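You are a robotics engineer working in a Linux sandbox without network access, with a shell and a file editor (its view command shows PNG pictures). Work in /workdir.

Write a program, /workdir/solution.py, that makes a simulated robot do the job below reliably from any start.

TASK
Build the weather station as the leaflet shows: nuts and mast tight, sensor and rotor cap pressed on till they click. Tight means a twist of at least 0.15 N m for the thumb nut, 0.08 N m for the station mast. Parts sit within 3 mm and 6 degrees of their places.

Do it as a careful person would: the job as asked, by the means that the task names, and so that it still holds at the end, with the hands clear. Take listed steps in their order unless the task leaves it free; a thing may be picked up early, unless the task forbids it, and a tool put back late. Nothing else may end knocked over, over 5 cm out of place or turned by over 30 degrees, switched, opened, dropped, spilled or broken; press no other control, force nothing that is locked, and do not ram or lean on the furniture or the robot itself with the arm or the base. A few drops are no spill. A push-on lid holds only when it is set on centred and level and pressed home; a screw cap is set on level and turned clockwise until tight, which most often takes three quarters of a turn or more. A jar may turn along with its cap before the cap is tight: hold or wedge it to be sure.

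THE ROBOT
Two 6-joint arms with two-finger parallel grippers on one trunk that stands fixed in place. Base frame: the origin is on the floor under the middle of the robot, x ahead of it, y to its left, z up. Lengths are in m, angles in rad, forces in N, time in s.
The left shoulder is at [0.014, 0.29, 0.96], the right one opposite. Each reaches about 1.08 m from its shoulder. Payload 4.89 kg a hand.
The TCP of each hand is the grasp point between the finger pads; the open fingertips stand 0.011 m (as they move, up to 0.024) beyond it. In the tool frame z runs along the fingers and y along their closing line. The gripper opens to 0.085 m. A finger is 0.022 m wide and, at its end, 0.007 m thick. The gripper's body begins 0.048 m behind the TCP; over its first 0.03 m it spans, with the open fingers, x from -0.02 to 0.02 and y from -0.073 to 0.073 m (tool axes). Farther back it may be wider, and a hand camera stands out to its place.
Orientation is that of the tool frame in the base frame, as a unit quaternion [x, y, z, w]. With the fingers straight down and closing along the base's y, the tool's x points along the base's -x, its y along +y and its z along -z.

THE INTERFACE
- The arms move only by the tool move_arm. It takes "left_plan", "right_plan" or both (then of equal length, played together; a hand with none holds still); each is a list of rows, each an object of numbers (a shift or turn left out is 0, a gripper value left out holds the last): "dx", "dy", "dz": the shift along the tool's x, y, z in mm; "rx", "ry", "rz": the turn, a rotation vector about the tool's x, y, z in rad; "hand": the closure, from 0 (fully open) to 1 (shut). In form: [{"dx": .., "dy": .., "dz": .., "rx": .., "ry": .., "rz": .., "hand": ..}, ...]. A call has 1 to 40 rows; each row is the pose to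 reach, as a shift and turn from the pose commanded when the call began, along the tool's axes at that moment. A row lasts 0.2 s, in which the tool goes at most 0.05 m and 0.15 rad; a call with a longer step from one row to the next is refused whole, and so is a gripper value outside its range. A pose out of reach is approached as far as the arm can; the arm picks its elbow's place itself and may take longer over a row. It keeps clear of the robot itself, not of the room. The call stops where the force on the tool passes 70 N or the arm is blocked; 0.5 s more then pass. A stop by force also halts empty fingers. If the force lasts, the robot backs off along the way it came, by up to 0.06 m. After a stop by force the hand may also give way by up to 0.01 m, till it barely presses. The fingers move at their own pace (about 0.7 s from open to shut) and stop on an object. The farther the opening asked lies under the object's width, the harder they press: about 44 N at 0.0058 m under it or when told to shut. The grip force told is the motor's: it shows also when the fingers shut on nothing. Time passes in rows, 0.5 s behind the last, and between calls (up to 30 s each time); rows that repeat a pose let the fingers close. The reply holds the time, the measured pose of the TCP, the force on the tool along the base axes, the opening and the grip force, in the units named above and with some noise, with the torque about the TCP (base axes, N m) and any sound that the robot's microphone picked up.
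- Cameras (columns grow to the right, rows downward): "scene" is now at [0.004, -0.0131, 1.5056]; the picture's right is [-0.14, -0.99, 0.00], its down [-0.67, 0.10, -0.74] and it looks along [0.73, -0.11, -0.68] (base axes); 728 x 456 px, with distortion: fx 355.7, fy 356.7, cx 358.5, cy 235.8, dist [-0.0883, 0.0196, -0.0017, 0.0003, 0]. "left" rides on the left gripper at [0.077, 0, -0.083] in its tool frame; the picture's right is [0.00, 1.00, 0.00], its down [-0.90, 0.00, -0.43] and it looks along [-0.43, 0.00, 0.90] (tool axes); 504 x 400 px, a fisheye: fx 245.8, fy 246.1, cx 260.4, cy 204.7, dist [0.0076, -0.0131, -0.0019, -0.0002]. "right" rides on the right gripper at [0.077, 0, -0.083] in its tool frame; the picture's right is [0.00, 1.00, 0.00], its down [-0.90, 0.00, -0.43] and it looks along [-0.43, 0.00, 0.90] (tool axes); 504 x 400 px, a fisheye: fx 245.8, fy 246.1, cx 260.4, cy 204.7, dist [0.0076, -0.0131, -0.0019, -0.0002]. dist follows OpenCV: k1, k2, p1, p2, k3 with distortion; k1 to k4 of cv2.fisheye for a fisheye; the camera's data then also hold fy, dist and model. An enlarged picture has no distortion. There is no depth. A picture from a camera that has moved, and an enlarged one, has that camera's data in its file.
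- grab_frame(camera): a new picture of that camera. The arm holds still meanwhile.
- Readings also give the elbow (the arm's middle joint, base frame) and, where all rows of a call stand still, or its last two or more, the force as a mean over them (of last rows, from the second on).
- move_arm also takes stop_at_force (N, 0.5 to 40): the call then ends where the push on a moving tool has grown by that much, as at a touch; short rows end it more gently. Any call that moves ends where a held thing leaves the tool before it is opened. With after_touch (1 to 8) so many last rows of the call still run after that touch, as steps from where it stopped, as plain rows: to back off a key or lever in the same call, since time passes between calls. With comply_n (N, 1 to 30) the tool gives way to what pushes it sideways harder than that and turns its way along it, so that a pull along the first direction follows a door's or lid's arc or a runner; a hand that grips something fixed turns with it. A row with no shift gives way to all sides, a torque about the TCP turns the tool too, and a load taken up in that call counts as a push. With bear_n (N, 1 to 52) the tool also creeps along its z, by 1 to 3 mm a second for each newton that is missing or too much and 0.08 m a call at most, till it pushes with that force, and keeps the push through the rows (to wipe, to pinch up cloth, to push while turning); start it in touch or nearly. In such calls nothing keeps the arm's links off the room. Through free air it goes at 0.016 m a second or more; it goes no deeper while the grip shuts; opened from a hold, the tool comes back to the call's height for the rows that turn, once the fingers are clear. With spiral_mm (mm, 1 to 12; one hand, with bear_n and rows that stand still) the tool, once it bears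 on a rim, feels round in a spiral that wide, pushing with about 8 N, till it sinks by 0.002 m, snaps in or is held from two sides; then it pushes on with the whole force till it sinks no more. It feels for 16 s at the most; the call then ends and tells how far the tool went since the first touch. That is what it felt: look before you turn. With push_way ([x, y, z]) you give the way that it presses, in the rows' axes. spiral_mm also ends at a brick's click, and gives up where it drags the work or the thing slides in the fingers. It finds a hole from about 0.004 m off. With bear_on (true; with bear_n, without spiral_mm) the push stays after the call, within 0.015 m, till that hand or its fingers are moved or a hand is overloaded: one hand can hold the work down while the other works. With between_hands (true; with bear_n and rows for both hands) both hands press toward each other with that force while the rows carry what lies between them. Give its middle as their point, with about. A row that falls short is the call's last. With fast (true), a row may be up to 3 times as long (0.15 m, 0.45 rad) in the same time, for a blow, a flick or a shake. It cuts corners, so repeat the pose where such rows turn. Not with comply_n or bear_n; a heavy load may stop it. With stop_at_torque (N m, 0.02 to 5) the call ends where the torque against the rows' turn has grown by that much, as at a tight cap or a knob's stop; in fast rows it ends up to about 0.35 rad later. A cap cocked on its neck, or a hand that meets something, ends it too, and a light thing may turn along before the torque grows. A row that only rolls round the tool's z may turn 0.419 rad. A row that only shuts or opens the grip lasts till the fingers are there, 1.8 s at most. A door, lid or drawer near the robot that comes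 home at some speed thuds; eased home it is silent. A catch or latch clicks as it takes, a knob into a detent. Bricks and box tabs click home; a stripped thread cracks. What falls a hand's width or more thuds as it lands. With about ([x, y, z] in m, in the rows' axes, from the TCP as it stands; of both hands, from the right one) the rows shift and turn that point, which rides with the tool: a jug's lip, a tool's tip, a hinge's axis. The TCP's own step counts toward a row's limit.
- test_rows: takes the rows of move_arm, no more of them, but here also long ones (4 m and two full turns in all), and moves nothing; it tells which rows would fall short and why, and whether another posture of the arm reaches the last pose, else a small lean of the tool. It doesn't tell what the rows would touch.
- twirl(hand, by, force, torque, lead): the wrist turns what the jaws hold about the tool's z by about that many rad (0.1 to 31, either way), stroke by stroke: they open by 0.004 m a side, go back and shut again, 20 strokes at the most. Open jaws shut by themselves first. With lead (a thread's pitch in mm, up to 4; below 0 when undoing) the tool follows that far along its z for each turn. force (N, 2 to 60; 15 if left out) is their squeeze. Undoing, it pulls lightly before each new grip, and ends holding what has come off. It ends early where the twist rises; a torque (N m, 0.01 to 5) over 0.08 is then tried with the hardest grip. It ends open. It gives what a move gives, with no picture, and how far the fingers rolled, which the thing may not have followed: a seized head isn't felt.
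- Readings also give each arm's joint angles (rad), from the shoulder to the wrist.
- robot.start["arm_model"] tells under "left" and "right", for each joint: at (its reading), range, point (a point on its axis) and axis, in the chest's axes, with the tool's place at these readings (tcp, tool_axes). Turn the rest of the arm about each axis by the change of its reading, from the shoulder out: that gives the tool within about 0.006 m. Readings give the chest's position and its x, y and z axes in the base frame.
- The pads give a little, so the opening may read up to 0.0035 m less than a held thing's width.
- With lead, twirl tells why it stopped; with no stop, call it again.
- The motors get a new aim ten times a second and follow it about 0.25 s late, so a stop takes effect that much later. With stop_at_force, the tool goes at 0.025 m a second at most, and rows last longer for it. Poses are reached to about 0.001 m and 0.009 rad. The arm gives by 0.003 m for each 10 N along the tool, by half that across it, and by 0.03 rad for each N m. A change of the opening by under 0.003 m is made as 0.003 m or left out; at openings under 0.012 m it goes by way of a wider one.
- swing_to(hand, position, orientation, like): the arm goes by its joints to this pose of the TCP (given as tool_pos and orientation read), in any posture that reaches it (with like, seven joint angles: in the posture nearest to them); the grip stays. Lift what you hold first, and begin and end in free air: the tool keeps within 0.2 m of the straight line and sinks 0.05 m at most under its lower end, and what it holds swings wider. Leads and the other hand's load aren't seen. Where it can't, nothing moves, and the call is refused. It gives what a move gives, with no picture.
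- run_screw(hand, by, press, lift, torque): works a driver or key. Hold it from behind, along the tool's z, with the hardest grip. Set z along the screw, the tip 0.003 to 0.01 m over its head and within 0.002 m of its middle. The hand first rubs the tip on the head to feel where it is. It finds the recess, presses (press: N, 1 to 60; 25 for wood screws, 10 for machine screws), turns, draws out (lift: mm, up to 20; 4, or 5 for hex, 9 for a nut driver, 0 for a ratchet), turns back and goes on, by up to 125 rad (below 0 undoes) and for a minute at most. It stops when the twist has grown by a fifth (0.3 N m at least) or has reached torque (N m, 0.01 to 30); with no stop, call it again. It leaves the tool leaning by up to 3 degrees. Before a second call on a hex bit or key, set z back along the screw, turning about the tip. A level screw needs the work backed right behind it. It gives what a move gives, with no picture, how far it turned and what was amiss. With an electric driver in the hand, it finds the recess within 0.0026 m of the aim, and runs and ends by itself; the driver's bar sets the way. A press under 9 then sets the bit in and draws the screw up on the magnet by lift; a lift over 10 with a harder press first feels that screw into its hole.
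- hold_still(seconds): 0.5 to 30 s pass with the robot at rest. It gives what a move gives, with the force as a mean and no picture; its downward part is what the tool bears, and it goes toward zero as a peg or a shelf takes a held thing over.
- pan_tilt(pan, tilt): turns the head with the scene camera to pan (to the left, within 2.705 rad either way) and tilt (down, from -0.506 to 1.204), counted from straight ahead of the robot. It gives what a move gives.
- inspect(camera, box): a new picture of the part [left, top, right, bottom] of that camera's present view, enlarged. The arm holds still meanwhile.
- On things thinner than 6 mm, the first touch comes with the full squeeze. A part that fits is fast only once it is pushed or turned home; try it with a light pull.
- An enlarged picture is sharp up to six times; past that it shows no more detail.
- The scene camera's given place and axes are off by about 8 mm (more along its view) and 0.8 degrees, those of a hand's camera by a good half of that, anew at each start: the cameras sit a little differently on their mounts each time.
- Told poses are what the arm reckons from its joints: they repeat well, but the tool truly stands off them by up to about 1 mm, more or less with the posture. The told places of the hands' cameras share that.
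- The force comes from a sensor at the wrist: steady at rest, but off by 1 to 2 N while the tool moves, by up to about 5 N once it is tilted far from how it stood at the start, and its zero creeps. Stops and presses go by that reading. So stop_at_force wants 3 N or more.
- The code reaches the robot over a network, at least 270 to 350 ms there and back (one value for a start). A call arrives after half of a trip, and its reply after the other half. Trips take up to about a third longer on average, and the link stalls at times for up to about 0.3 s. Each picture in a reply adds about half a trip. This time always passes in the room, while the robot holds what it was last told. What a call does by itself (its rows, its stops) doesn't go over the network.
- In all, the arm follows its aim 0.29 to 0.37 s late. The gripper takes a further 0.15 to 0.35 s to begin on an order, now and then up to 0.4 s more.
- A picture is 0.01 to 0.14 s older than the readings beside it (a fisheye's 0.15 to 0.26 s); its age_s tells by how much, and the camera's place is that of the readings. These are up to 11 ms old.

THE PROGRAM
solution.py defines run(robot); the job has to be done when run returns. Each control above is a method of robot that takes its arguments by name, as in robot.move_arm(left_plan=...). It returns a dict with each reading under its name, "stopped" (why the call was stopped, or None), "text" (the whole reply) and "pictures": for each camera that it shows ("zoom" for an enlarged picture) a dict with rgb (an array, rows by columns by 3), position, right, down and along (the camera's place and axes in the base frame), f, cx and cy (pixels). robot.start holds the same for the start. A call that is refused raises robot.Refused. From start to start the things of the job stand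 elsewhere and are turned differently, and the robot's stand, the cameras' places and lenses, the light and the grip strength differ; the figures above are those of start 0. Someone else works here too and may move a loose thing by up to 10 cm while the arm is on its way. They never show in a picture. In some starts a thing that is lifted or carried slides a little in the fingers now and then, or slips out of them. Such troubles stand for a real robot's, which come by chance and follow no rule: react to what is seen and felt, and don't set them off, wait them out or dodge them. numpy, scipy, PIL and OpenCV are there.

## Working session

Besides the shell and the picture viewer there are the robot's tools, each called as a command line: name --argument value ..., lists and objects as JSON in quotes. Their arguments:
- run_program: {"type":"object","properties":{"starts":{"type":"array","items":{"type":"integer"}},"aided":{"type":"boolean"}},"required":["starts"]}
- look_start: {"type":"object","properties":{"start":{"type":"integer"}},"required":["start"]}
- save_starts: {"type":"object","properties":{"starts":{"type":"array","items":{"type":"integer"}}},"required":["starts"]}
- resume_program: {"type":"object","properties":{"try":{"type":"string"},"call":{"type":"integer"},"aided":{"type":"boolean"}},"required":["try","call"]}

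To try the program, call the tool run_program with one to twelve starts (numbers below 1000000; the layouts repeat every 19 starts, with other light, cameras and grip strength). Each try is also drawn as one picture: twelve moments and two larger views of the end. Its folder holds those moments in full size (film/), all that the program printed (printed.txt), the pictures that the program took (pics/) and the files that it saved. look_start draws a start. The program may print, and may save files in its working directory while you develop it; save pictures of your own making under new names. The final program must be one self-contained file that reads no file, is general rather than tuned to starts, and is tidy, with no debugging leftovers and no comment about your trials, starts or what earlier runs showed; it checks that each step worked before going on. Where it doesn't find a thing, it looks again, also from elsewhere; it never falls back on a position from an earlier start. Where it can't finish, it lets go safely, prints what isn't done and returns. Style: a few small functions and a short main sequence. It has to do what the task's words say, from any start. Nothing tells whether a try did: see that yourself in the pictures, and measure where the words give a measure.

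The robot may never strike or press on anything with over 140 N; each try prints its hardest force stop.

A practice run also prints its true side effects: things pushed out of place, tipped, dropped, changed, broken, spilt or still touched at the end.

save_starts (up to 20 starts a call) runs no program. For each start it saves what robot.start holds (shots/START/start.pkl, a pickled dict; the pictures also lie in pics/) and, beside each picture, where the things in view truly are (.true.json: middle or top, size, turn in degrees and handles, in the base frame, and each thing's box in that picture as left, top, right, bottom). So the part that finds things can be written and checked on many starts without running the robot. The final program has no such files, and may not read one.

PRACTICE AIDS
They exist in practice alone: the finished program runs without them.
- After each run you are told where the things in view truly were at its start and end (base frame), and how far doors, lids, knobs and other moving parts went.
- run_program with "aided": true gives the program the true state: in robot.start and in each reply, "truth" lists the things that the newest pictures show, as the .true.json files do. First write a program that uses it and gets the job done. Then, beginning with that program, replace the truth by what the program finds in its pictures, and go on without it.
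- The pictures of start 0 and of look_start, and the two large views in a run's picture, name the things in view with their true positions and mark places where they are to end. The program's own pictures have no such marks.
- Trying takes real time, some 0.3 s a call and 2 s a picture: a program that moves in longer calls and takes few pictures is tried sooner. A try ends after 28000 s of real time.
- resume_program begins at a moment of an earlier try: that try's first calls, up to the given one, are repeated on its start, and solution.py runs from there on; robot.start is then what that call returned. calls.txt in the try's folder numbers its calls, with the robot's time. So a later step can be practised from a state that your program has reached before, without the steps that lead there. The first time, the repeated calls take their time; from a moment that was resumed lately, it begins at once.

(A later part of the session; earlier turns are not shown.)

run_program --starts '[143,144,146,151,152,154,157,159,167,153]'

```text
start 143: the program ran to its end; ended at 1060 s after 431 calls; force stops 0; side effects: wx spacer4 on the floor; picture: runs/026_start143/film.png
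truly, at the start (base frame, m): station foot middle [0.812, -0.129, 0.802], turned 7.0 degrees; shield louvre middle [0.731, 0.028, 0.747], turned 109.0 degrees; shield louvre middle [0.854, 0.031, 0.747], turned 89.0 degrees; shield roof middle [0.986, 0.102, 0.753], turned -35.0 degrees; shield spacer middle [0.647, 0.174, 0.748], turned 20.0 degrees; shield spacer middle [0.706, 0.306, 0.748], turned -174.0 degrees; shield spacer middle [0.681, 0.131, 0.748], turned -57.0 degrees; shield spacer middle [0.713, 0.172, 0.756], turned 142.0 degrees; shield spacer middle [0.631, 0.137, 0.748], turned -49.0 degrees; shield spacer middle [0.781, -0.227, 0.748], turned 112.0 degrees; wind vane middle [0.974, -0.273, 0.754], turned 44.0 degrees; spindle collar middle [0.944, -0.51, 0.749], turned 109.0 degrees; rotor hub middle [0.735, -0.372, 0.756], turned 93.0 degrees; wind cup middle [0.691, -0.55, 0.747], turned -166.0 degrees; wind cup middle [0.635, -0.188, 0.748], turned -93.0 degrees; wind cup middle [0.688, -0.455, 0.747], turned 145.0 degrees
truly, at the end (base frame, m): station foot middle [0.713, -0.045, 0.802], turned 7.0 degrees; shield louvre middle [0.713, -0.045, 0.821], turned -173.0 degrees; shield louvre middle [0.712, -0.045, 0.802], turned 7.0 degrees; shield roof middle [0.986, 0.102, 0.753], turned -35.0 degrees; shield spacer middle [0.75, -0.04, 0.817], turned 14.0 degrees; shield spacer middle [0.675, -0.049, 0.836], turned -174.0 degrees; shield spacer middle [0.675, -0.049, 0.798], turned -55.0 degrees; shield spacer middle [0.676, -0.049, 0.817], turned 152.0 degrees; shield spacer middle [0.263, 0.857, 0.007], turned 16.0 degrees; shield spacer middle [0.751, -0.04, 0.798], turned 113.0 degrees; wind vane middle [0.974, -0.273, 0.754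], turned 44.0 degrees; spindle collar middle [0.944, -0.51, 0.749], turned 109.0 degrees; rotor hub middle [0.735, -0.372, 0.756], turned 93.0 degrees; wind cup middle [0.691, -0.55, 0.747], turned -166.0 degrees; wind cup middle [0.635, -0.188, 0.748], turned -93.0 degrees; wind cup middle [0.688, -0.455, 0.747], turned 145.0 degrees
Trying again: the spacer slipped.
Not finished: no spacer is to be found. Not yet put on: spacer, roof, nut, nut, mast, vane, collar, hub, cup, cup, cup, cap.
calls 431 t 1060 cpu 67 mem 257

start 144: the program ran to its end; ended at 2020 s after 689 calls; force stops 0; side effects: none; picture: runs/026_start144/film.png
truly, at the start (base frame, m): station foot middle [0.955, -0.195, 0.802], turned 160.0 degrees; shield louvre middle [0.727, 0.005, 0.747], turned -160.0 degrees; shield louvre middle [0.858, 0.029, 0.747], turned -90.0 degrees; shield roof middle [0.978, 0.05, 0.753], turned -180.0 degrees; shield spacer middle [0.818, -0.074, 0.748], turned 138.0 degrees; shield spacer middle [0.958, 0.133, 0.748], turned -159.0 degrees; shield spacer middle [0.879, 0.129, 0.756], turned -114.0 degrees; shield spacer middle [0.705, 0.168, 0.748], turned 25.0 degrees; shield spacer middle [0.837, 0.327, 0.748], turned -51.0 degrees; shield spacer middle [0.935, -0.053, 0.748], turned -121.0 degrees; wind vane middle [0.771, -0.458, 0.762], turned -98.0 degrees; spindle collar middle [0.812, -0.265, 0.749], turned 123.0 degrees; rotor hub middle [0.905, -0.499, 0.756], turned 104.0 degrees; wind cup middle [0.748, -0.217, 0.747], turned -64.0 degrees; wind cup middle [0.855, -0.664, 0.748], turned -55.0 degrees; wind cup middle [0.964, -0.459, 0.747], turned -115.0 degrees
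truly, at the end (base frame, m): station foot middle [0.744, 0.014, 0.802], turned -178.0 degrees; shield louvre middle [0.745, 0.015, 0.802], turned -177.0 degrees; shield louvre middle [0.745, 0.014, 0.821], turned 3.0 degrees; shield roof middle [0.745, 0.015, 0.846], turned -178.0 degrees; shield spacer middle [0.782, 0.016, 0.836], turned 114.0 degrees; shield spacer middle [0.783, 0.016, 0.817], turned -130.0 degrees; shield spacer middle [0.706, 0.012, 0.798], turned 17.0 degrees; shield spacer middle [0.707, 0.013, 0.836], turned -61.0 degrees; shield spacer middle [0.707, 0.013, 0.817], turned -125.0 degrees; wind vane middle [0.758, 0.016, 0.913], turned -178.0 degrees; spindle collar middle [0.744, 0.014, 0.926], turned 114.0 degrees; rotor hub middle [0.744, 0.015, 0.943], turned -175.0 degrees; wind cup middle [0.703, 0.015, 0.954], turned -175.0 degrees; wind cup middle [0.765, 0.051, 0.954], turned 65.0 degrees; wind cup middle [0.765, -0.021, 0.954], turned -55.0 degrees; air sensor middle [0.744, 0.014, 0.807], turned 108.0 degrees
Trying again: the spacer slipped.
Trying again: the cup is not on its seat.
The weather station is built.
calls 689 t 2020 cpu 99 mem 266

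start 146: the program ran to its end; ended at 2123 s after 703 calls; force stops 0; side effects: none; picture: runs/026_start146/film.png
truly, at the start (base frame, m): station foot middle [0.941, -0.219, 0.802], turned 171.0 degrees; shield louvre middle [0.776, -0.006, 0.747], turned -77.0 degrees; shield louvre middle [0.762, -0.231, 0.747], turned 95.0 degrees; shield roof middle [0.904, -0.009, 0.753], turned -28.0 degrees; shield spacer middle [0.786, -0.141, 0.748], turned -172.0 degrees; shield spacer middle [0.686, -0.147, 0.748], turned -10.0 degrees; shield spacer middle [0.688, 0.224, 0.748], turned -163.0 degrees; shield spacer middle [0.742, 0.085, 0.756], turned -171.0 degrees; shield spacer middle [0.738, 0.18, 0.756], turned 170.0 degrees; shield spacer middle [0.834, 0.302, 0.748], turned 63.0 degrees; wind vane middle [0.792, -0.623, 0.76], turned 116.0 degrees; spindle collar middle [0.964, -0.32, 0.749], turned -98.0 degrees; rotor hub middle [0.912, -0.548, 0.748], turned 120.0 degrees; wind cup middle [0.73, -0.644, 0.747], turned 166.0 degrees; wind cup middle [0.657, -0.529, 0.753], turned 54.0 degrees; wind cup middle [0.679, -0.284, 0.748], turned -41.0 degrees
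truly, at the end (base frame, m): station foot middle [0.715, -0.015, 0.802], turned 171.0 degrees; shield louvre middle [0.715, -0.015, 0.821], turned 171.0 degrees; shield louvre middle [0.715, -0.015, 0.802], turned 171.0 degrees; shield roof middle [0.716, -0.015, 0.846], turned -9.0 degrees; shield spacer middle [0.677, -0.009, 0.798], turned -154.0 degrees; shield spacer middle [0.678, -0.009, 0.817], turned -17.0 degrees; shield spacer middle [0.753, -0.021, 0.836], turned -165.0 degrees; shield spacer middle [0.752, -0.021, 0.798], turned -148.0 degrees; shield spacer middle [0.752, -0.021, 0.817], turned 147.0 degrees; shield spacer middle [0.678, -0.009, 0.836], turned 28.0 degrees; wind vane middle [0.729, -0.017, 0.913], turned 170.0 degrees; spindle collar middle [0.715, -0.015, 0.926], turned -86.0 degrees; rotor hub middle [0.716, -0.015, 0.943], turned 178.0 degrees; wind cup middle [0.741, 0.018, 0.954], turned 58.0 degrees; wind cup middle [0.731, -0.053, 0.954], turned -62.0 degrees; wind cup middle [0.674, -0.009, 0.954], turned 178.0 degrees
Trying again: the spacer is no longer there.
Trying again: the spacer slipped.
Trying again: the cup is not on its seat.
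The weather station is built.
calls 703 t 2122 cpu 106 mem 257

start 151: the program ran to its end; ended at 2035 s after 698 calls; force stops 0; side effects: none; picture: runs/026_start151/film.png
truly, at the start (base frame, m): station foot middle [0.919, -0.241, 0.802], turned 160.0 degrees; shield louvre middle [0.644, 0.259, 0.747], turned -99.0 degrees; shield louvre middle [0.724, -0.216, 0.747], turned 102.0 degrees; shield roof middle [0.941, 0.036, 0.753], turned 4.0 degrees; shield spacer middle [0.768, 0.267, 0.748], turned -77.0 degrees; shield spacer middle [0.792, -0.211, 0.748], turned -17.0 degrees; shield spacer middle [0.652, 0.016, 0.748], turned -150.0 degrees; shield spacer middle [0.746, 0.162, 0.756], turned 14.0 degrees; shield spacer middle [0.822, -0.04, 0.748], turned -111.0 degrees; wind vane middle [0.901, -0.537, 0.76], turned -176.0 degrees; spindle collar middle [0.773, -0.313, 0.749], turned -136.0 degrees; rotor hub middle [0.945, -0.385, 0.748], turned -151.0 degrees; wind cup middle [0.955, -0.472, 0.748], turned 39.0 degrees; wind cup middle [0.861, -0.671, 0.747], turned 27.0 degrees; wind cup middle [0.975, -0.605, 0.747], turned 92.0 degrees; air sensor middle [0.85, -0.1, 0.748], turned 80.0 degrees
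truly, at the end (base frame, m): station foot middle [0.701, -0.075, 0.802], turned -177.0 degrees; shield louvre middle [0.7, -0.075, 0.821], turned -178.0 degrees; shield louvre middle [0.701, -0.075, 0.802], turned -178.0 degrees; shield roof middle [0.701, -0.074, 0.846], turned 3.0 degrees; shield spacer middle [0.739, -0.073, 0.836], turned -63.0 degrees; shield spacer middle [0.739, -0.073, 0.817], turned -21.0 degrees; shield spacer middle [0.738, -0.073, 0.798], turned -136.0 degrees; shield spacer middle [0.663, -0.076, 0.817], turned 9.0 degrees; shield spacer middle [0.663, -0.077, 0.798], turned -126.0 degrees; wind vane middle [0.716, -0.074, 0.913], turned -177.0 degrees; spindle collar middle [0.701, -0.074, 0.926], turned -143.0 degrees; rotor hub middle [0.702, -0.074, 0.943], turned -177.0 degrees; wind cup middle [0.964, -0.49, 0.751], turned -14.0 degrees; wind cup middle [0.721, -0.111, 0.954], turned -57.0 degrees; wind cup middle [0.66, -0.073, 0.954], turned -177.0 degrees; air sensor middle [0.701, -0.075, 0.807], turned 109.0 degrees
Trying again: the cup slipped.
Not finished: no cup is to be found. Not yet put on: cup, cap.
calls 698 t 2035 cpu 95 mem 265

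start 152: the program ran to its end; ended at 1919 s after 626 calls; force stops 0; side effects: none; picture: runs/026_start152/film.png
truly, at the start (base frame, m): station foot middle [0.877, -0.193, 0.802], turned 4.0 degrees; shield louvre middle [0.716, -0.094, 0.747], turned -63.0 degrees; shield louvre middle [0.786, 0.075, 0.747], turned -165.0 degrees; shield roof middle [0.906, -0.068, 0.753], turned 163.0 degrees; shield spacer middle [0.654, 0.22, 0.748], turned -5.0 degrees; shield spacer middle [0.674, 0.137, 0.748], turned -108.0 degrees; shield spacer middle [0.695, 0.072, 0.748], turned 75.0 degrees; shield spacer middle [0.96, 0.329, 0.748], turned -37.0 degrees; shield spacer middle [0.801, -0.103, 0.748], turned 88.0 degrees; shield spacer middle [0.913, 0.021, 0.748], turned -134.0 degrees; wind vane middle [0.988, -0.43, 0.754], turned 120.0 degrees; spindle collar middle [0.638, -0.512, 0.749], turned 122.0 degrees; rotor hub middle [0.785, -0.629, 0.748], turned 140.0 degrees; wind cup middle [0.657, -0.436, 0.748], turned 53.0 degrees; wind cup middle [0.757, -0.432, 0.756], turned 144.0 degrees; wind cup middle [0.651, -0.268, 0.747], turned 112.0 degrees
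truly, at the end (base frame, m): station foot middle [0.699, -0.089, 0.802], turned 72.0 degrees; shield louvre middle [0.699, -0.09, 0.821], turned 72.0 degrees; shield louvre middle [0.699, -0.089, 0.802], turned -108.0 degrees; shield roof middle [0.7, -0.09, 0.846], turned -108.0 degrees; shield spacer middle [0.688, -0.125, 0.836], turned -3.0 degrees; shield spacer middle [0.687, -0.125, 0.817], turned -107.0 degrees; shield spacer middle [0.711, -0.052, 0.798], turned 64.0 degrees; shield spacer middle [0.711, -0.054, 0.836], turned -65.0 degrees; shield spacer middle [0.711, -0.053, 0.817], turned -146.0 degrees; wind vane middle [0.696, -0.103, 0.913], turned 74.0 degrees; spindle collar middle [0.699, -0.089, 0.926], turned 126.0 degrees; rotor hub middle [0.7, -0.09, 0.943], turned -171.0 degrees; wind cup middle [0.723, -0.124, 0.954], turned -51.0 degrees; wind cup middle [0.659, -0.093, 0.954], turned -171.0 degrees; wind cup middle [0.718, -0.052, 0.954], turned 69.0 degrees; air sensor middle [0.699, -0.089, 0.807], turned 162.0 degrees
The weather station is built.
calls 626 t 1918 cpu 89 mem 256

start 154: the program ran to its end; ended at 2090 s after 677 calls; force stops 0; side effects: none; picture: runs/026_start154/film.png
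truly, at the start (base frame, m): station foot middle [0.709, -0.157, 0.802], turned -166.0 degrees; shield louvre middle [0.736, 0.007, 0.747], turned 72.0 degrees; shield louvre middle [0.953, 0.123, 0.747], turned 101.0 degrees; shield roof middle [0.888, -0.029, 0.753], turned 176.0 degrees; shield spacer middle [0.879, 0.13, 0.747], turned -119.0 degrees; shield spacer middle [0.63, -0.025, 0.748], turned 109.0 degrees; shield spacer middle [0.899, 0.285, 0.748], turned -120.0 degrees; shield spacer middle [0.775, 0.099, 0.748], turned -34.0 degrees; shield spacer middle [0.666, 0.152, 0.748], turned -96.0 degrees; shield spacer middle [0.75, 0.302, 0.748], turned -69.0 degrees; wind vane middle [0.937, -0.253, 0.754], turned 110.0 degrees; spindle collar middle [0.637, -0.459, 0.749], turned 0.0 degrees; rotor hub middle [1.037, -0.241, 0.748], turned -29.0 degrees; wind cup middle [0.71, -0.271, 0.748], turned 58.0 degrees; wind cup middle [0.79, -0.581, 0.747], turned -164.0 degrees; wind cup middle [0.914, -0.555, 0.747], turned -118.0 degrees
truly, at the end (base frame, m): station foot middle [0.714, -0.091, 0.802], turned -166.0 degrees; shield louvre middle [0.714, -0.092, 0.821], turned -166.0 degrees; shield louvre middle [0.715, -0.092, 0.802], turned -166.0 degrees; shield roof middle [0.715, -0.091, 0.846], turned -167.0 degrees; shield spacer middle [0.677, -0.101, 0.817], turned -83.0 degrees; shield spacer middle [0.752, -0.082, 0.798], turned 119.0 degrees; shield spacer middle [0.678, -0.1, 0.836], turned -133.0 degrees; shield spacer middle [0.677, -0.101, 0.798], turned -47.0 degrees; shield spacer middle [0.752, -0.083, 0.817], turned -115.0 degrees; shield spacer middle [0.752, -0.082, 0.836], turned -80.0 degrees; wind vane middle [0.728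, -0.088, 0.913], turned -167.0 degrees; spindle collar middle [0.714, -0.091, 0.926], turned -8.0 degrees; rotor hub middle [0.715, -0.092, 0.943], turned -45.0 degrees; wind cup middle [0.674, -0.099, 0.954], turned -165.0 degrees; wind cup middle [0.741, -0.123, 0.954], turned -45.0 degrees; wind cup middle [0.729, -0.053, 0.954], turned 75.0 degrees
Trying again: the mast is not yet tight.
The weather station is built.
calls 677 t 2090 cpu 90 mem 266

start 157: the program ran to its end; ended at 1971 s after 634 calls; force stops 0; side effects: none; picture: runs/026_start157/film.png
truly, at the start (base frame, m): station foot middle [0.838, -0.168, 0.802], turned -179.0 degrees; shield louvre middle [0.71, -0.015, 0.747], turned -94.0 degrees; shield louvre middle [0.8, -0.023, 0.747], turned -99.0 degrees; shield roof middle [0.88, -0.015, 0.753], turned -90.0 degrees; shield spacer middle [0.682, -0.23, 0.748], turned 64.0 degrees; shield spacer middle [0.637, -0.087, 0.748], turned -77.0 degrees; shield spacer middle [0.974, -0.035, 0.748], turned 20.0 degrees; shield spacer middle [0.703, 0.076, 0.748], turned -111.0 degrees; shield spacer middle [0.886, 0.277, 0.748], turned -78.0 degrees; shield spacer middle [0.784, 0.234, 0.748], turned 178.0 degrees; wind vane middle [0.757, -0.306, 0.754], turned 42.0 degrees; spindle collar middle [0.793, -0.661, 0.749], turned 69.0 degrees; rotor hub middle [0.72, -0.683, 0.748], turned 86.0 degrees; wind cup middle [0.979, -0.516, 0.747], turned -25.0 degrees; wind cup middle [0.748, -0.533, 0.756], turned -178.0 degrees; wind cup middle [0.953, -0.292, 0.748], turned -123.0 degrees
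truly, at the end (base frame, m): station foot middle [0.743, -0.048, 0.802], turned -180.0 degrees; shield louvre middle [0.743, -0.048, 0.821], turned -179.0 degrees; shield louvre middle [0.743, -0.048, 0.802], turned 0.0 degrees; shield roof middle [0.743, -0.049, 0.846], turned -180.0 degrees; shield spacer middle [0.781, -0.048, 0.817], turned 69.0 degrees; shield spacer middle [0.781, -0.049, 0.798], turned -67.0 degrees; shield spacer middle [0.705, -0.049, 0.817], turned 11.0 degrees; shield spacer middle [0.705, -0.048, 0.798], turned -128.0 degrees; shield spacer middle [0.705, -0.048, 0.836], turned -71.0 degrees; shield spacer middle [0.781, -0.048, 0.836], turned -172.0 degrees; wind vane middle [0.757, -0.049, 0.913], turned 179.0 degrees; spindle collar middle [0.742, -0.049, 0.926], turned 98.0 degrees; rotor hub middle [0.742, -0.049, 0.943], turned -178.0 degrees; wind cup middle [0.765, -0.015, 0.954], turned 62.0 degrees; wind cup middle [0.761, -0.086, 0.954], turned -58.0 degrees; wind cup middle [0.701, -0.047, 0.954], turned -178.0 degrees
The weather station is built.
calls 634 t 1971 cpu 93 mem 262

start 159: the program ran to its end; ended at 1941 s after 662 calls; force stops 0; side effects: none; picture: runs/026_start159/film.png
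truly, at the start (base frame, m): station foot middle [0.905, -0.267, 0.802], turned -4.0 degrees; shield louvre middle [0.683, -0.209, 0.747], turned -179.0 degrees; shield louvre middle [0.859, 0.248, 0.747], turned -1.0 degrees; shield roof middle [0.852, -0.057, 0.753], turned -101.0 degrees; shield spacer middle [0.678, -0.031, 0.748], turned 79.0 degrees; shield spacer middle [0.754, 0.038, 0.756], turned -94.0 degrees; shield spacer middle [0.818, -0.166, 0.748], turned 165.0 degrees; shield spacer middle [0.961, -0.135, 0.748], turned -79.0 degrees; shield spacer middle [0.778, -0.135, 0.748], turned 85.0 degrees; wind vane middle [0.706, -0.323, 0.754], turned 177.0 degrees; spindle collar middle [0.702, -0.274, 0.749], turned 160.0 degrees; rotor hub middle [0.856, -0.761, 0.748], turned 15.0 degrees; wind cup middle [0.676, -0.257, 0.747], turned 14.0 degrees; wind cup middle [0.721, -0.117, 0.748], turned 122.0 degrees; wind cup middle [0.923, -0.658, 0.747], turned -17.0 degrees; air sensor middle [0.699, 0.091, 0.752], turned -130.0 degrees
truly, at the end (base frame, m): station foot middle [0.715, -0.046, 0.802], turned -4.0 degrees; shield louvre middle [0.715, -0.046, 0.802], turned 176.0 degrees; shield louvre middle [0.715, -0.047, 0.821], turned -4.0 degrees; shield roof middle [0.714, -0.046, 0.846], turned 176.0 degrees; shield spacer middle [0.753, -0.049, 0.817], turned 97.0 degrees; shield spacer middle [0.677, -0.043, 0.798], turned -80.0 degrees; shield spacer middle [0.677, -0.043, 0.817], turned -179.0 degrees; shield spacer middle [0.677, -0.043, 0.836], turned -71.0 degrees; shield spacer middle [0.752, -0.049, 0.798], turned 78.0 degrees; wind vane middle [0.701, -0.045, 0.913], turned -4.0 degrees; spindle collar middle [0.715, -0.046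, 0.926], turned -148.0 degrees; rotor hub middle [0.715, -0.046, 0.943], turned 114.0 degrees; wind cup middle [0.755, -0.054, 0.954], turned -6.0 degrees; wind cup middle [0.701, -0.007, 0.954], turned 114.0 degrees; wind cup middle [0.687, -0.077, 0.954], turned -126.0 degrees; air sensor middle [0.715, -0.046, 0.807], turned -3.0 degrees
The weather station is built.
calls 662 t 1941 cpu 97 mem 257

start 167: the program ran to its end; ended at 1850 s after 620 calls; force stops 0; side effects: none; picture: runs/026_start167/film.png
truly, at the start (base frame, m): station foot middle [0.784, -0.153, 0.802], turned -90.0 degrees; shield louvre middle [0.654, 0.059, 0.747], turned -84.0 degrees; shield louvre middle [0.649, -0.134, 0.747], turned 66.0 degrees; shield roof middle [0.844, 0.066, 0.753], turned 172.0 degrees; shield spacer middle [0.647, 0.27, 0.748], turned 20.0 degrees; shield spacer middle [0.93, -0.036, 0.748], turned -94.0 degrees; shield spacer middle [0.978, 0.177, 0.748], turned -1.0 degrees; shield spacer middle [0.985, 0.328, 0.748], turned 102.0 degrees; shield spacer middle [0.844, 0.006, 0.748], turned 29.0 degrees; shield spacer middle [0.737, -0.011, 0.748], turned 23.0 degrees; wind vane middle [0.936, -0.192, 0.754], turned 149.0 degrees; spindle collar middle [0.682, -0.36, 0.749], turned 95.0 degrees; rotor hub middle [0.666, -0.465, 0.748], turned -72.0 degrees; wind cup middle [0.65, -0.34, 0.747], turned 59.0 degrees; wind cup middle [0.986, -0.461, 0.747], turned 56.0 degrees; wind cup middle [0.914, -0.47, 0.749], turned 65.0 degrees
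truly, at the end (base frame, m): station foot middle [0.684, -0.134, 0.802], turned -87.0 degrees; shield louvre middle [0.683, -0.133, 0.802], turned -87.0 degrees; shield louvre middle [0.683, -0.133, 0.821], turned 93.0 degrees; shield roof middle [0.684, -0.134, 0.846], turned 92.0 degrees; shield spacer middle [0.682, -0.097, 0.817], turned 28.0 degrees; shield spacer middle [0.682, -0.097, 0.836], turned 98.0 degrees; shield spacer middle [0.683, -0.096, 0.798], turned 36.0 degrees; wind vane middle [0.674, -0.143, 0.913], turned 42.0 degrees; spindle collar middle [0.684, -0.133, 0.926], turned -140.0 degrees; rotor hub middle [0.684, -0.133, 0.943], turned -91.0 degrees; wind cup middle [0.68, -0.175, 0.954], turned -91.0 degrees; wind cup middle [0.651, -0.109, 0.954], turned 149.0 degrees; wind cup middle [0.722, -0.117, 0.954], turned 29.0 degrees; air sensor middle [0.684, -0.134, 0.807], turned 168.0 degrees; thumb nut middle [0.685, -0.172, 0.854], turned -31.0 degrees; thumb nut middle [0.682, -0.096, 0.854], turned -161.0 degrees
The weather station is built.
calls 620 t 1850 cpu 86 mem 257

start 153: the program ran to its end; ended at 1791 s after 572 calls; force stops 0; side effects: none; picture: runs/026_start153/film.png
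truly, at the start (base frame, m): station foot middle [0.691, -0.13, 0.802], turned -97.0 degrees; shield louvre middle [0.716, 0.037, 0.747], turned -5.0 degrees; shield louvre middle [0.683, 0.349, 0.747], turned 71.0 degrees; shield roof middle [0.861, -0.032, 0.753], turned 142.0 degrees; shield spacer middle [0.675, 0.125, 0.748], turned -15.0 degrees; shield spacer middle [1.031, 0.082, 0.748], turned 156.0 degrees; shield spacer middle [0.828, 0.148, 0.756], turned -165.0 degrees; shield spacer middle [0.967, 0.215, 0.748], turned 81.0 degrees; shield spacer middle [0.839, 0.064, 0.748], turned 53.0 degrees; shield spacer middle [0.838, 0.358, 0.748], turned -146.0 degrees; wind vane middle [1.005, -0.061, 0.754], turned -112.0 degrees; spindle collar middle [0.917, -0.286, 0.749], turned 62.0 degrees; rotor hub middle [0.825, -0.231, 0.748], turned 141.0 degrees; wind cup middle [0.671, -0.266, 0.747], turned -112.0 degrees; wind cup middle [0.738, -0.617, 0.747], turned 75.0 degrees; wind cup middle [0.665, -0.516, 0.75], turned -113.0 degrees
truly, at the end (base frame, m): station foot middle [0.69, -0.13, 0.802], turned -97.0 degrees; shield louvre middle [0.69, -0.13, 0.802], turned -97.0 degrees; shield louvre middle [0.69, -0.129, 0.821], turned 83.0 degrees; shield roof middle [0.69, -0.13, 0.846], turned -97.0 degrees; shield spacer middle [0.685, -0.166, 0.798], turned -1.0 degrees; shield spacer middle [0.686, -0.167, 0.817], turned 145.0 degrees; shield spacer middle [0.695, -0.092, 0.817], turned -167.0 degrees; shield spacer middle [0.694, -0.092, 0.836], turned 61.0 degrees; shield spacer middle [0.694, -0.091, 0.798], turned 66.0 degrees; wind vane middle [0.692, -0.116, 0.913], turned -97.0 degrees; spindle collar middle [0.69, -0.13, 0.926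], turned 58.0 degrees; rotor hub middle [0.69, -0.129, 0.943], turned 142.0 degrees; wind cup middle [0.68, -0.17, 0.954], turned -98.0 degrees; wind cup middle [0.66, -0.101, 0.954], turned 142.0 degrees; wind cup middle [0.73, -0.118, 0.954], turned 22.0 degrees; air sensor middle [0.69, -0.13, 0.807], turned 172.0 degrees
The weather station is built.
calls 572 t 1791 cpu 79 mem 257
```

```bash
cd /workdir && ls && wc -l src/*.py && ls -d tries/* 2>/dev/null | tail -15; cat f.sh; cat lib.py
```

```text
__pycache__
bundle.py
core0.py
d1.py
data.py
dev.py
ed.py
exp.py
explib.py
f.sh
lib.py
loc.py
mk.sh
mock.py
mon.sh
mont.py
noroute.pkl
old
pics
replay.py
resume.py
runs
shapefit.py
shots
solution.py
src
start0
t1.py
t12.py
t2.py
t3.py
t4.py
t6.py
tmp
   70 src/a_geometry.py
  179 src/b_shapes.py
  252 src/c_vision.py
  347 src/d_find.py
  265 src/e_arm.py
  215 src/f_plan.py
  252 src/g_hands.py
  294 src/h_job.py
 1874 total
grep -v "examine\|locate\|move_arm.*force': 5.0}.*\] \(stopped in row [0-9]* (.* hand): force\)\?$\|> find\|< find\|check_grasp\|best_pair\|bring\|allow a turn" $1 | cut -c1-5,13-17,19-${2:-190} | sed 's/   */ /g'
import glob as _g
for _f in sorted(_g.glob('/workdir/src/[a-z]_*.py')): exec(compile(open(_f).read(),_f,'exec'))
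def draw(view,things,others=None,sc=1,im=None,col=(0,255,0)):
    im=cv2.resize(np.uint8(view.rgb),None,fx=sc,fy=sc) if im is None else im
    for t in things:
        P,S=view.edges(t,things if others is None else others)
        for a,b in zip((view.project(carried(t.T,P-S*.3))+.5)*sc-.5,(view.project(carried(t.T,P+S*.3))+.5)*sc-.5):
            cv2.line(im,tuple(np.round(a*16).astype(int)),tuple(np.round(b*16).astype(int)),col,1,cv2.LINE_AA,4)
    return im
def sheet(ims,f='/workdir/tmp/a.png',cols=4):
    ims=list(ims)+[ims[0]*0]*(-len(ims)%cols); cv2.imwrite(f,np.vstack([np.hstack(ims[k:k+cols]) for k in range(0,len(ims),cols)])[:,:,::-1])
PAL=dict(table=(70,50,40),wood=(200,150,90),grass=(60,110,20),green=(0,170,120),blue=(60,120,255),white=(255,255,255),grey=(170,0,200),yellow=(255,230,0),orange=(255,120,0),red=(255,0,0))
def classes(view):
    ev=view.colours(); return np.uint8(sum(np.maximum(ev[k],0)[...,None]*np.array(c) for k,c in PAL.items()))
import pickle
def stream(f):
    f=open(f,'rb')
    while True:
        try: yield pickle.load(f)
        except (EOFError,pickle.UnpicklingError): return
class Run:
    "a recorded run: R.view(n), R.things(n), R.settles, R.calls[n]"
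    def __init__(s,name):
        s.dir=_g.glob(f'/workdir/runs/{name}*' if '_' in str(name) else f'/workdir/runs/*_start{name}')[0] if '_' in str(name) else sorted(_g.glob(f'/workdir/runs/*_start{name}'))[-1]
        s.calls=[c for c in stream(s.dir+'/rec.pkl') if not isinstance(c[2],str)]
        for c in s.calls[1:]:
            if c[0]!='inspect': c[2]['pictures']={}
        s.looks={}; s.settles=[]; s.cams={}
        for n,w,d in stream(s.dir+'/snap.pkl'):
            if w=='look': s.looks[n]=d
            elif w=='settle': s.settles.append((n,d))
        for n,d in s.looks.items():
            c=s.cams.setdefault(d['side'],Camera()); c.error,c.table=d['error'],d['table']
    def view(s,n):
        p=dict(s.calls[n][2]['pictures']['zoom']); p['rgb']=cv2.imdecode(p['rgb'],1); d=s.looks[n]
        v=View(p,s.cams[d['side']],[Thing(*t) for t in d['near']]); v.n=n; return v
    def things(s,n,groups=('fixtures','station','loose')): return [Thing(*t) for g in groups for t in s.looks[n][g]]
    def after(s,n): return min([m for m in s.looks if m>n] or [n])
    def pic(s,n,sc=1,size=504,later=True):
        v=s.view(n); th=s.things(s.after(n) if later else n); im=draw(v,th,sc=sc)
        for m,d in s.settles:
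            if d['views'][-1]==n: im=draw(v,[Thing(d['kind'],d['after'])],[t for t in th if t.kind!=d['kind'] or norm(t.T-d['after'])>10],sc=sc,im=im,col=(255,0,255)) if not (v.near and v.near[-1].kind==d['kind']) else draw(View_without(v),[Thing(d['kind'],d['after'])],[],sc=sc,im=im,col=(255,0,255))
        out=np.zeros((int(size*sc),int(size*sc),3),np.uint8); im=im[:len(out),:len(out)]; out[:im.shape[0],:im.shape[1]]=im
        cv2.putText(out,str(n),(5,20),0,.6,(255,255,0),2); return out
def View_without(v):
    import copy; v=copy.copy(v); v.near=v.near[:-1]; return v
def recal(R,zs=.2,quiet=False):
    ns=sorted(R.looks); log=open(R.dir+'/log.txt').read().split('\n')
    for c in [int(l.split()[0]) for l in log if '> calibrate' in l]:
        vs=[n for n in ns if n>c][:6]; th=R.things(R.after(vs[-1])); views=[R.view(n) for n in vs]
        t=min([t for t in th if t.kind in('foot','louvre','roof')],key=lambda t:sum(norm(v.project(t.middle)-v.size/2) for v in views))
        t.T=pose(np.r_[t.T[:2,3],TABLE])@spin(turn_of(t.T)[2]); views[0].camera.error=views[0].camera.error.copy()
        for _ in 0,1: fit(t,views,th,(8,8,zs,.001,.001,.08),reaches=(8,6,4,3,3,3),camera=views[0].camera)
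        if not quiet: print(t.kind,t.T[:3,3].round(1),views[0].camera.error[:3,3].round(1),turn_of(views[0].camera.error).round(4))
```

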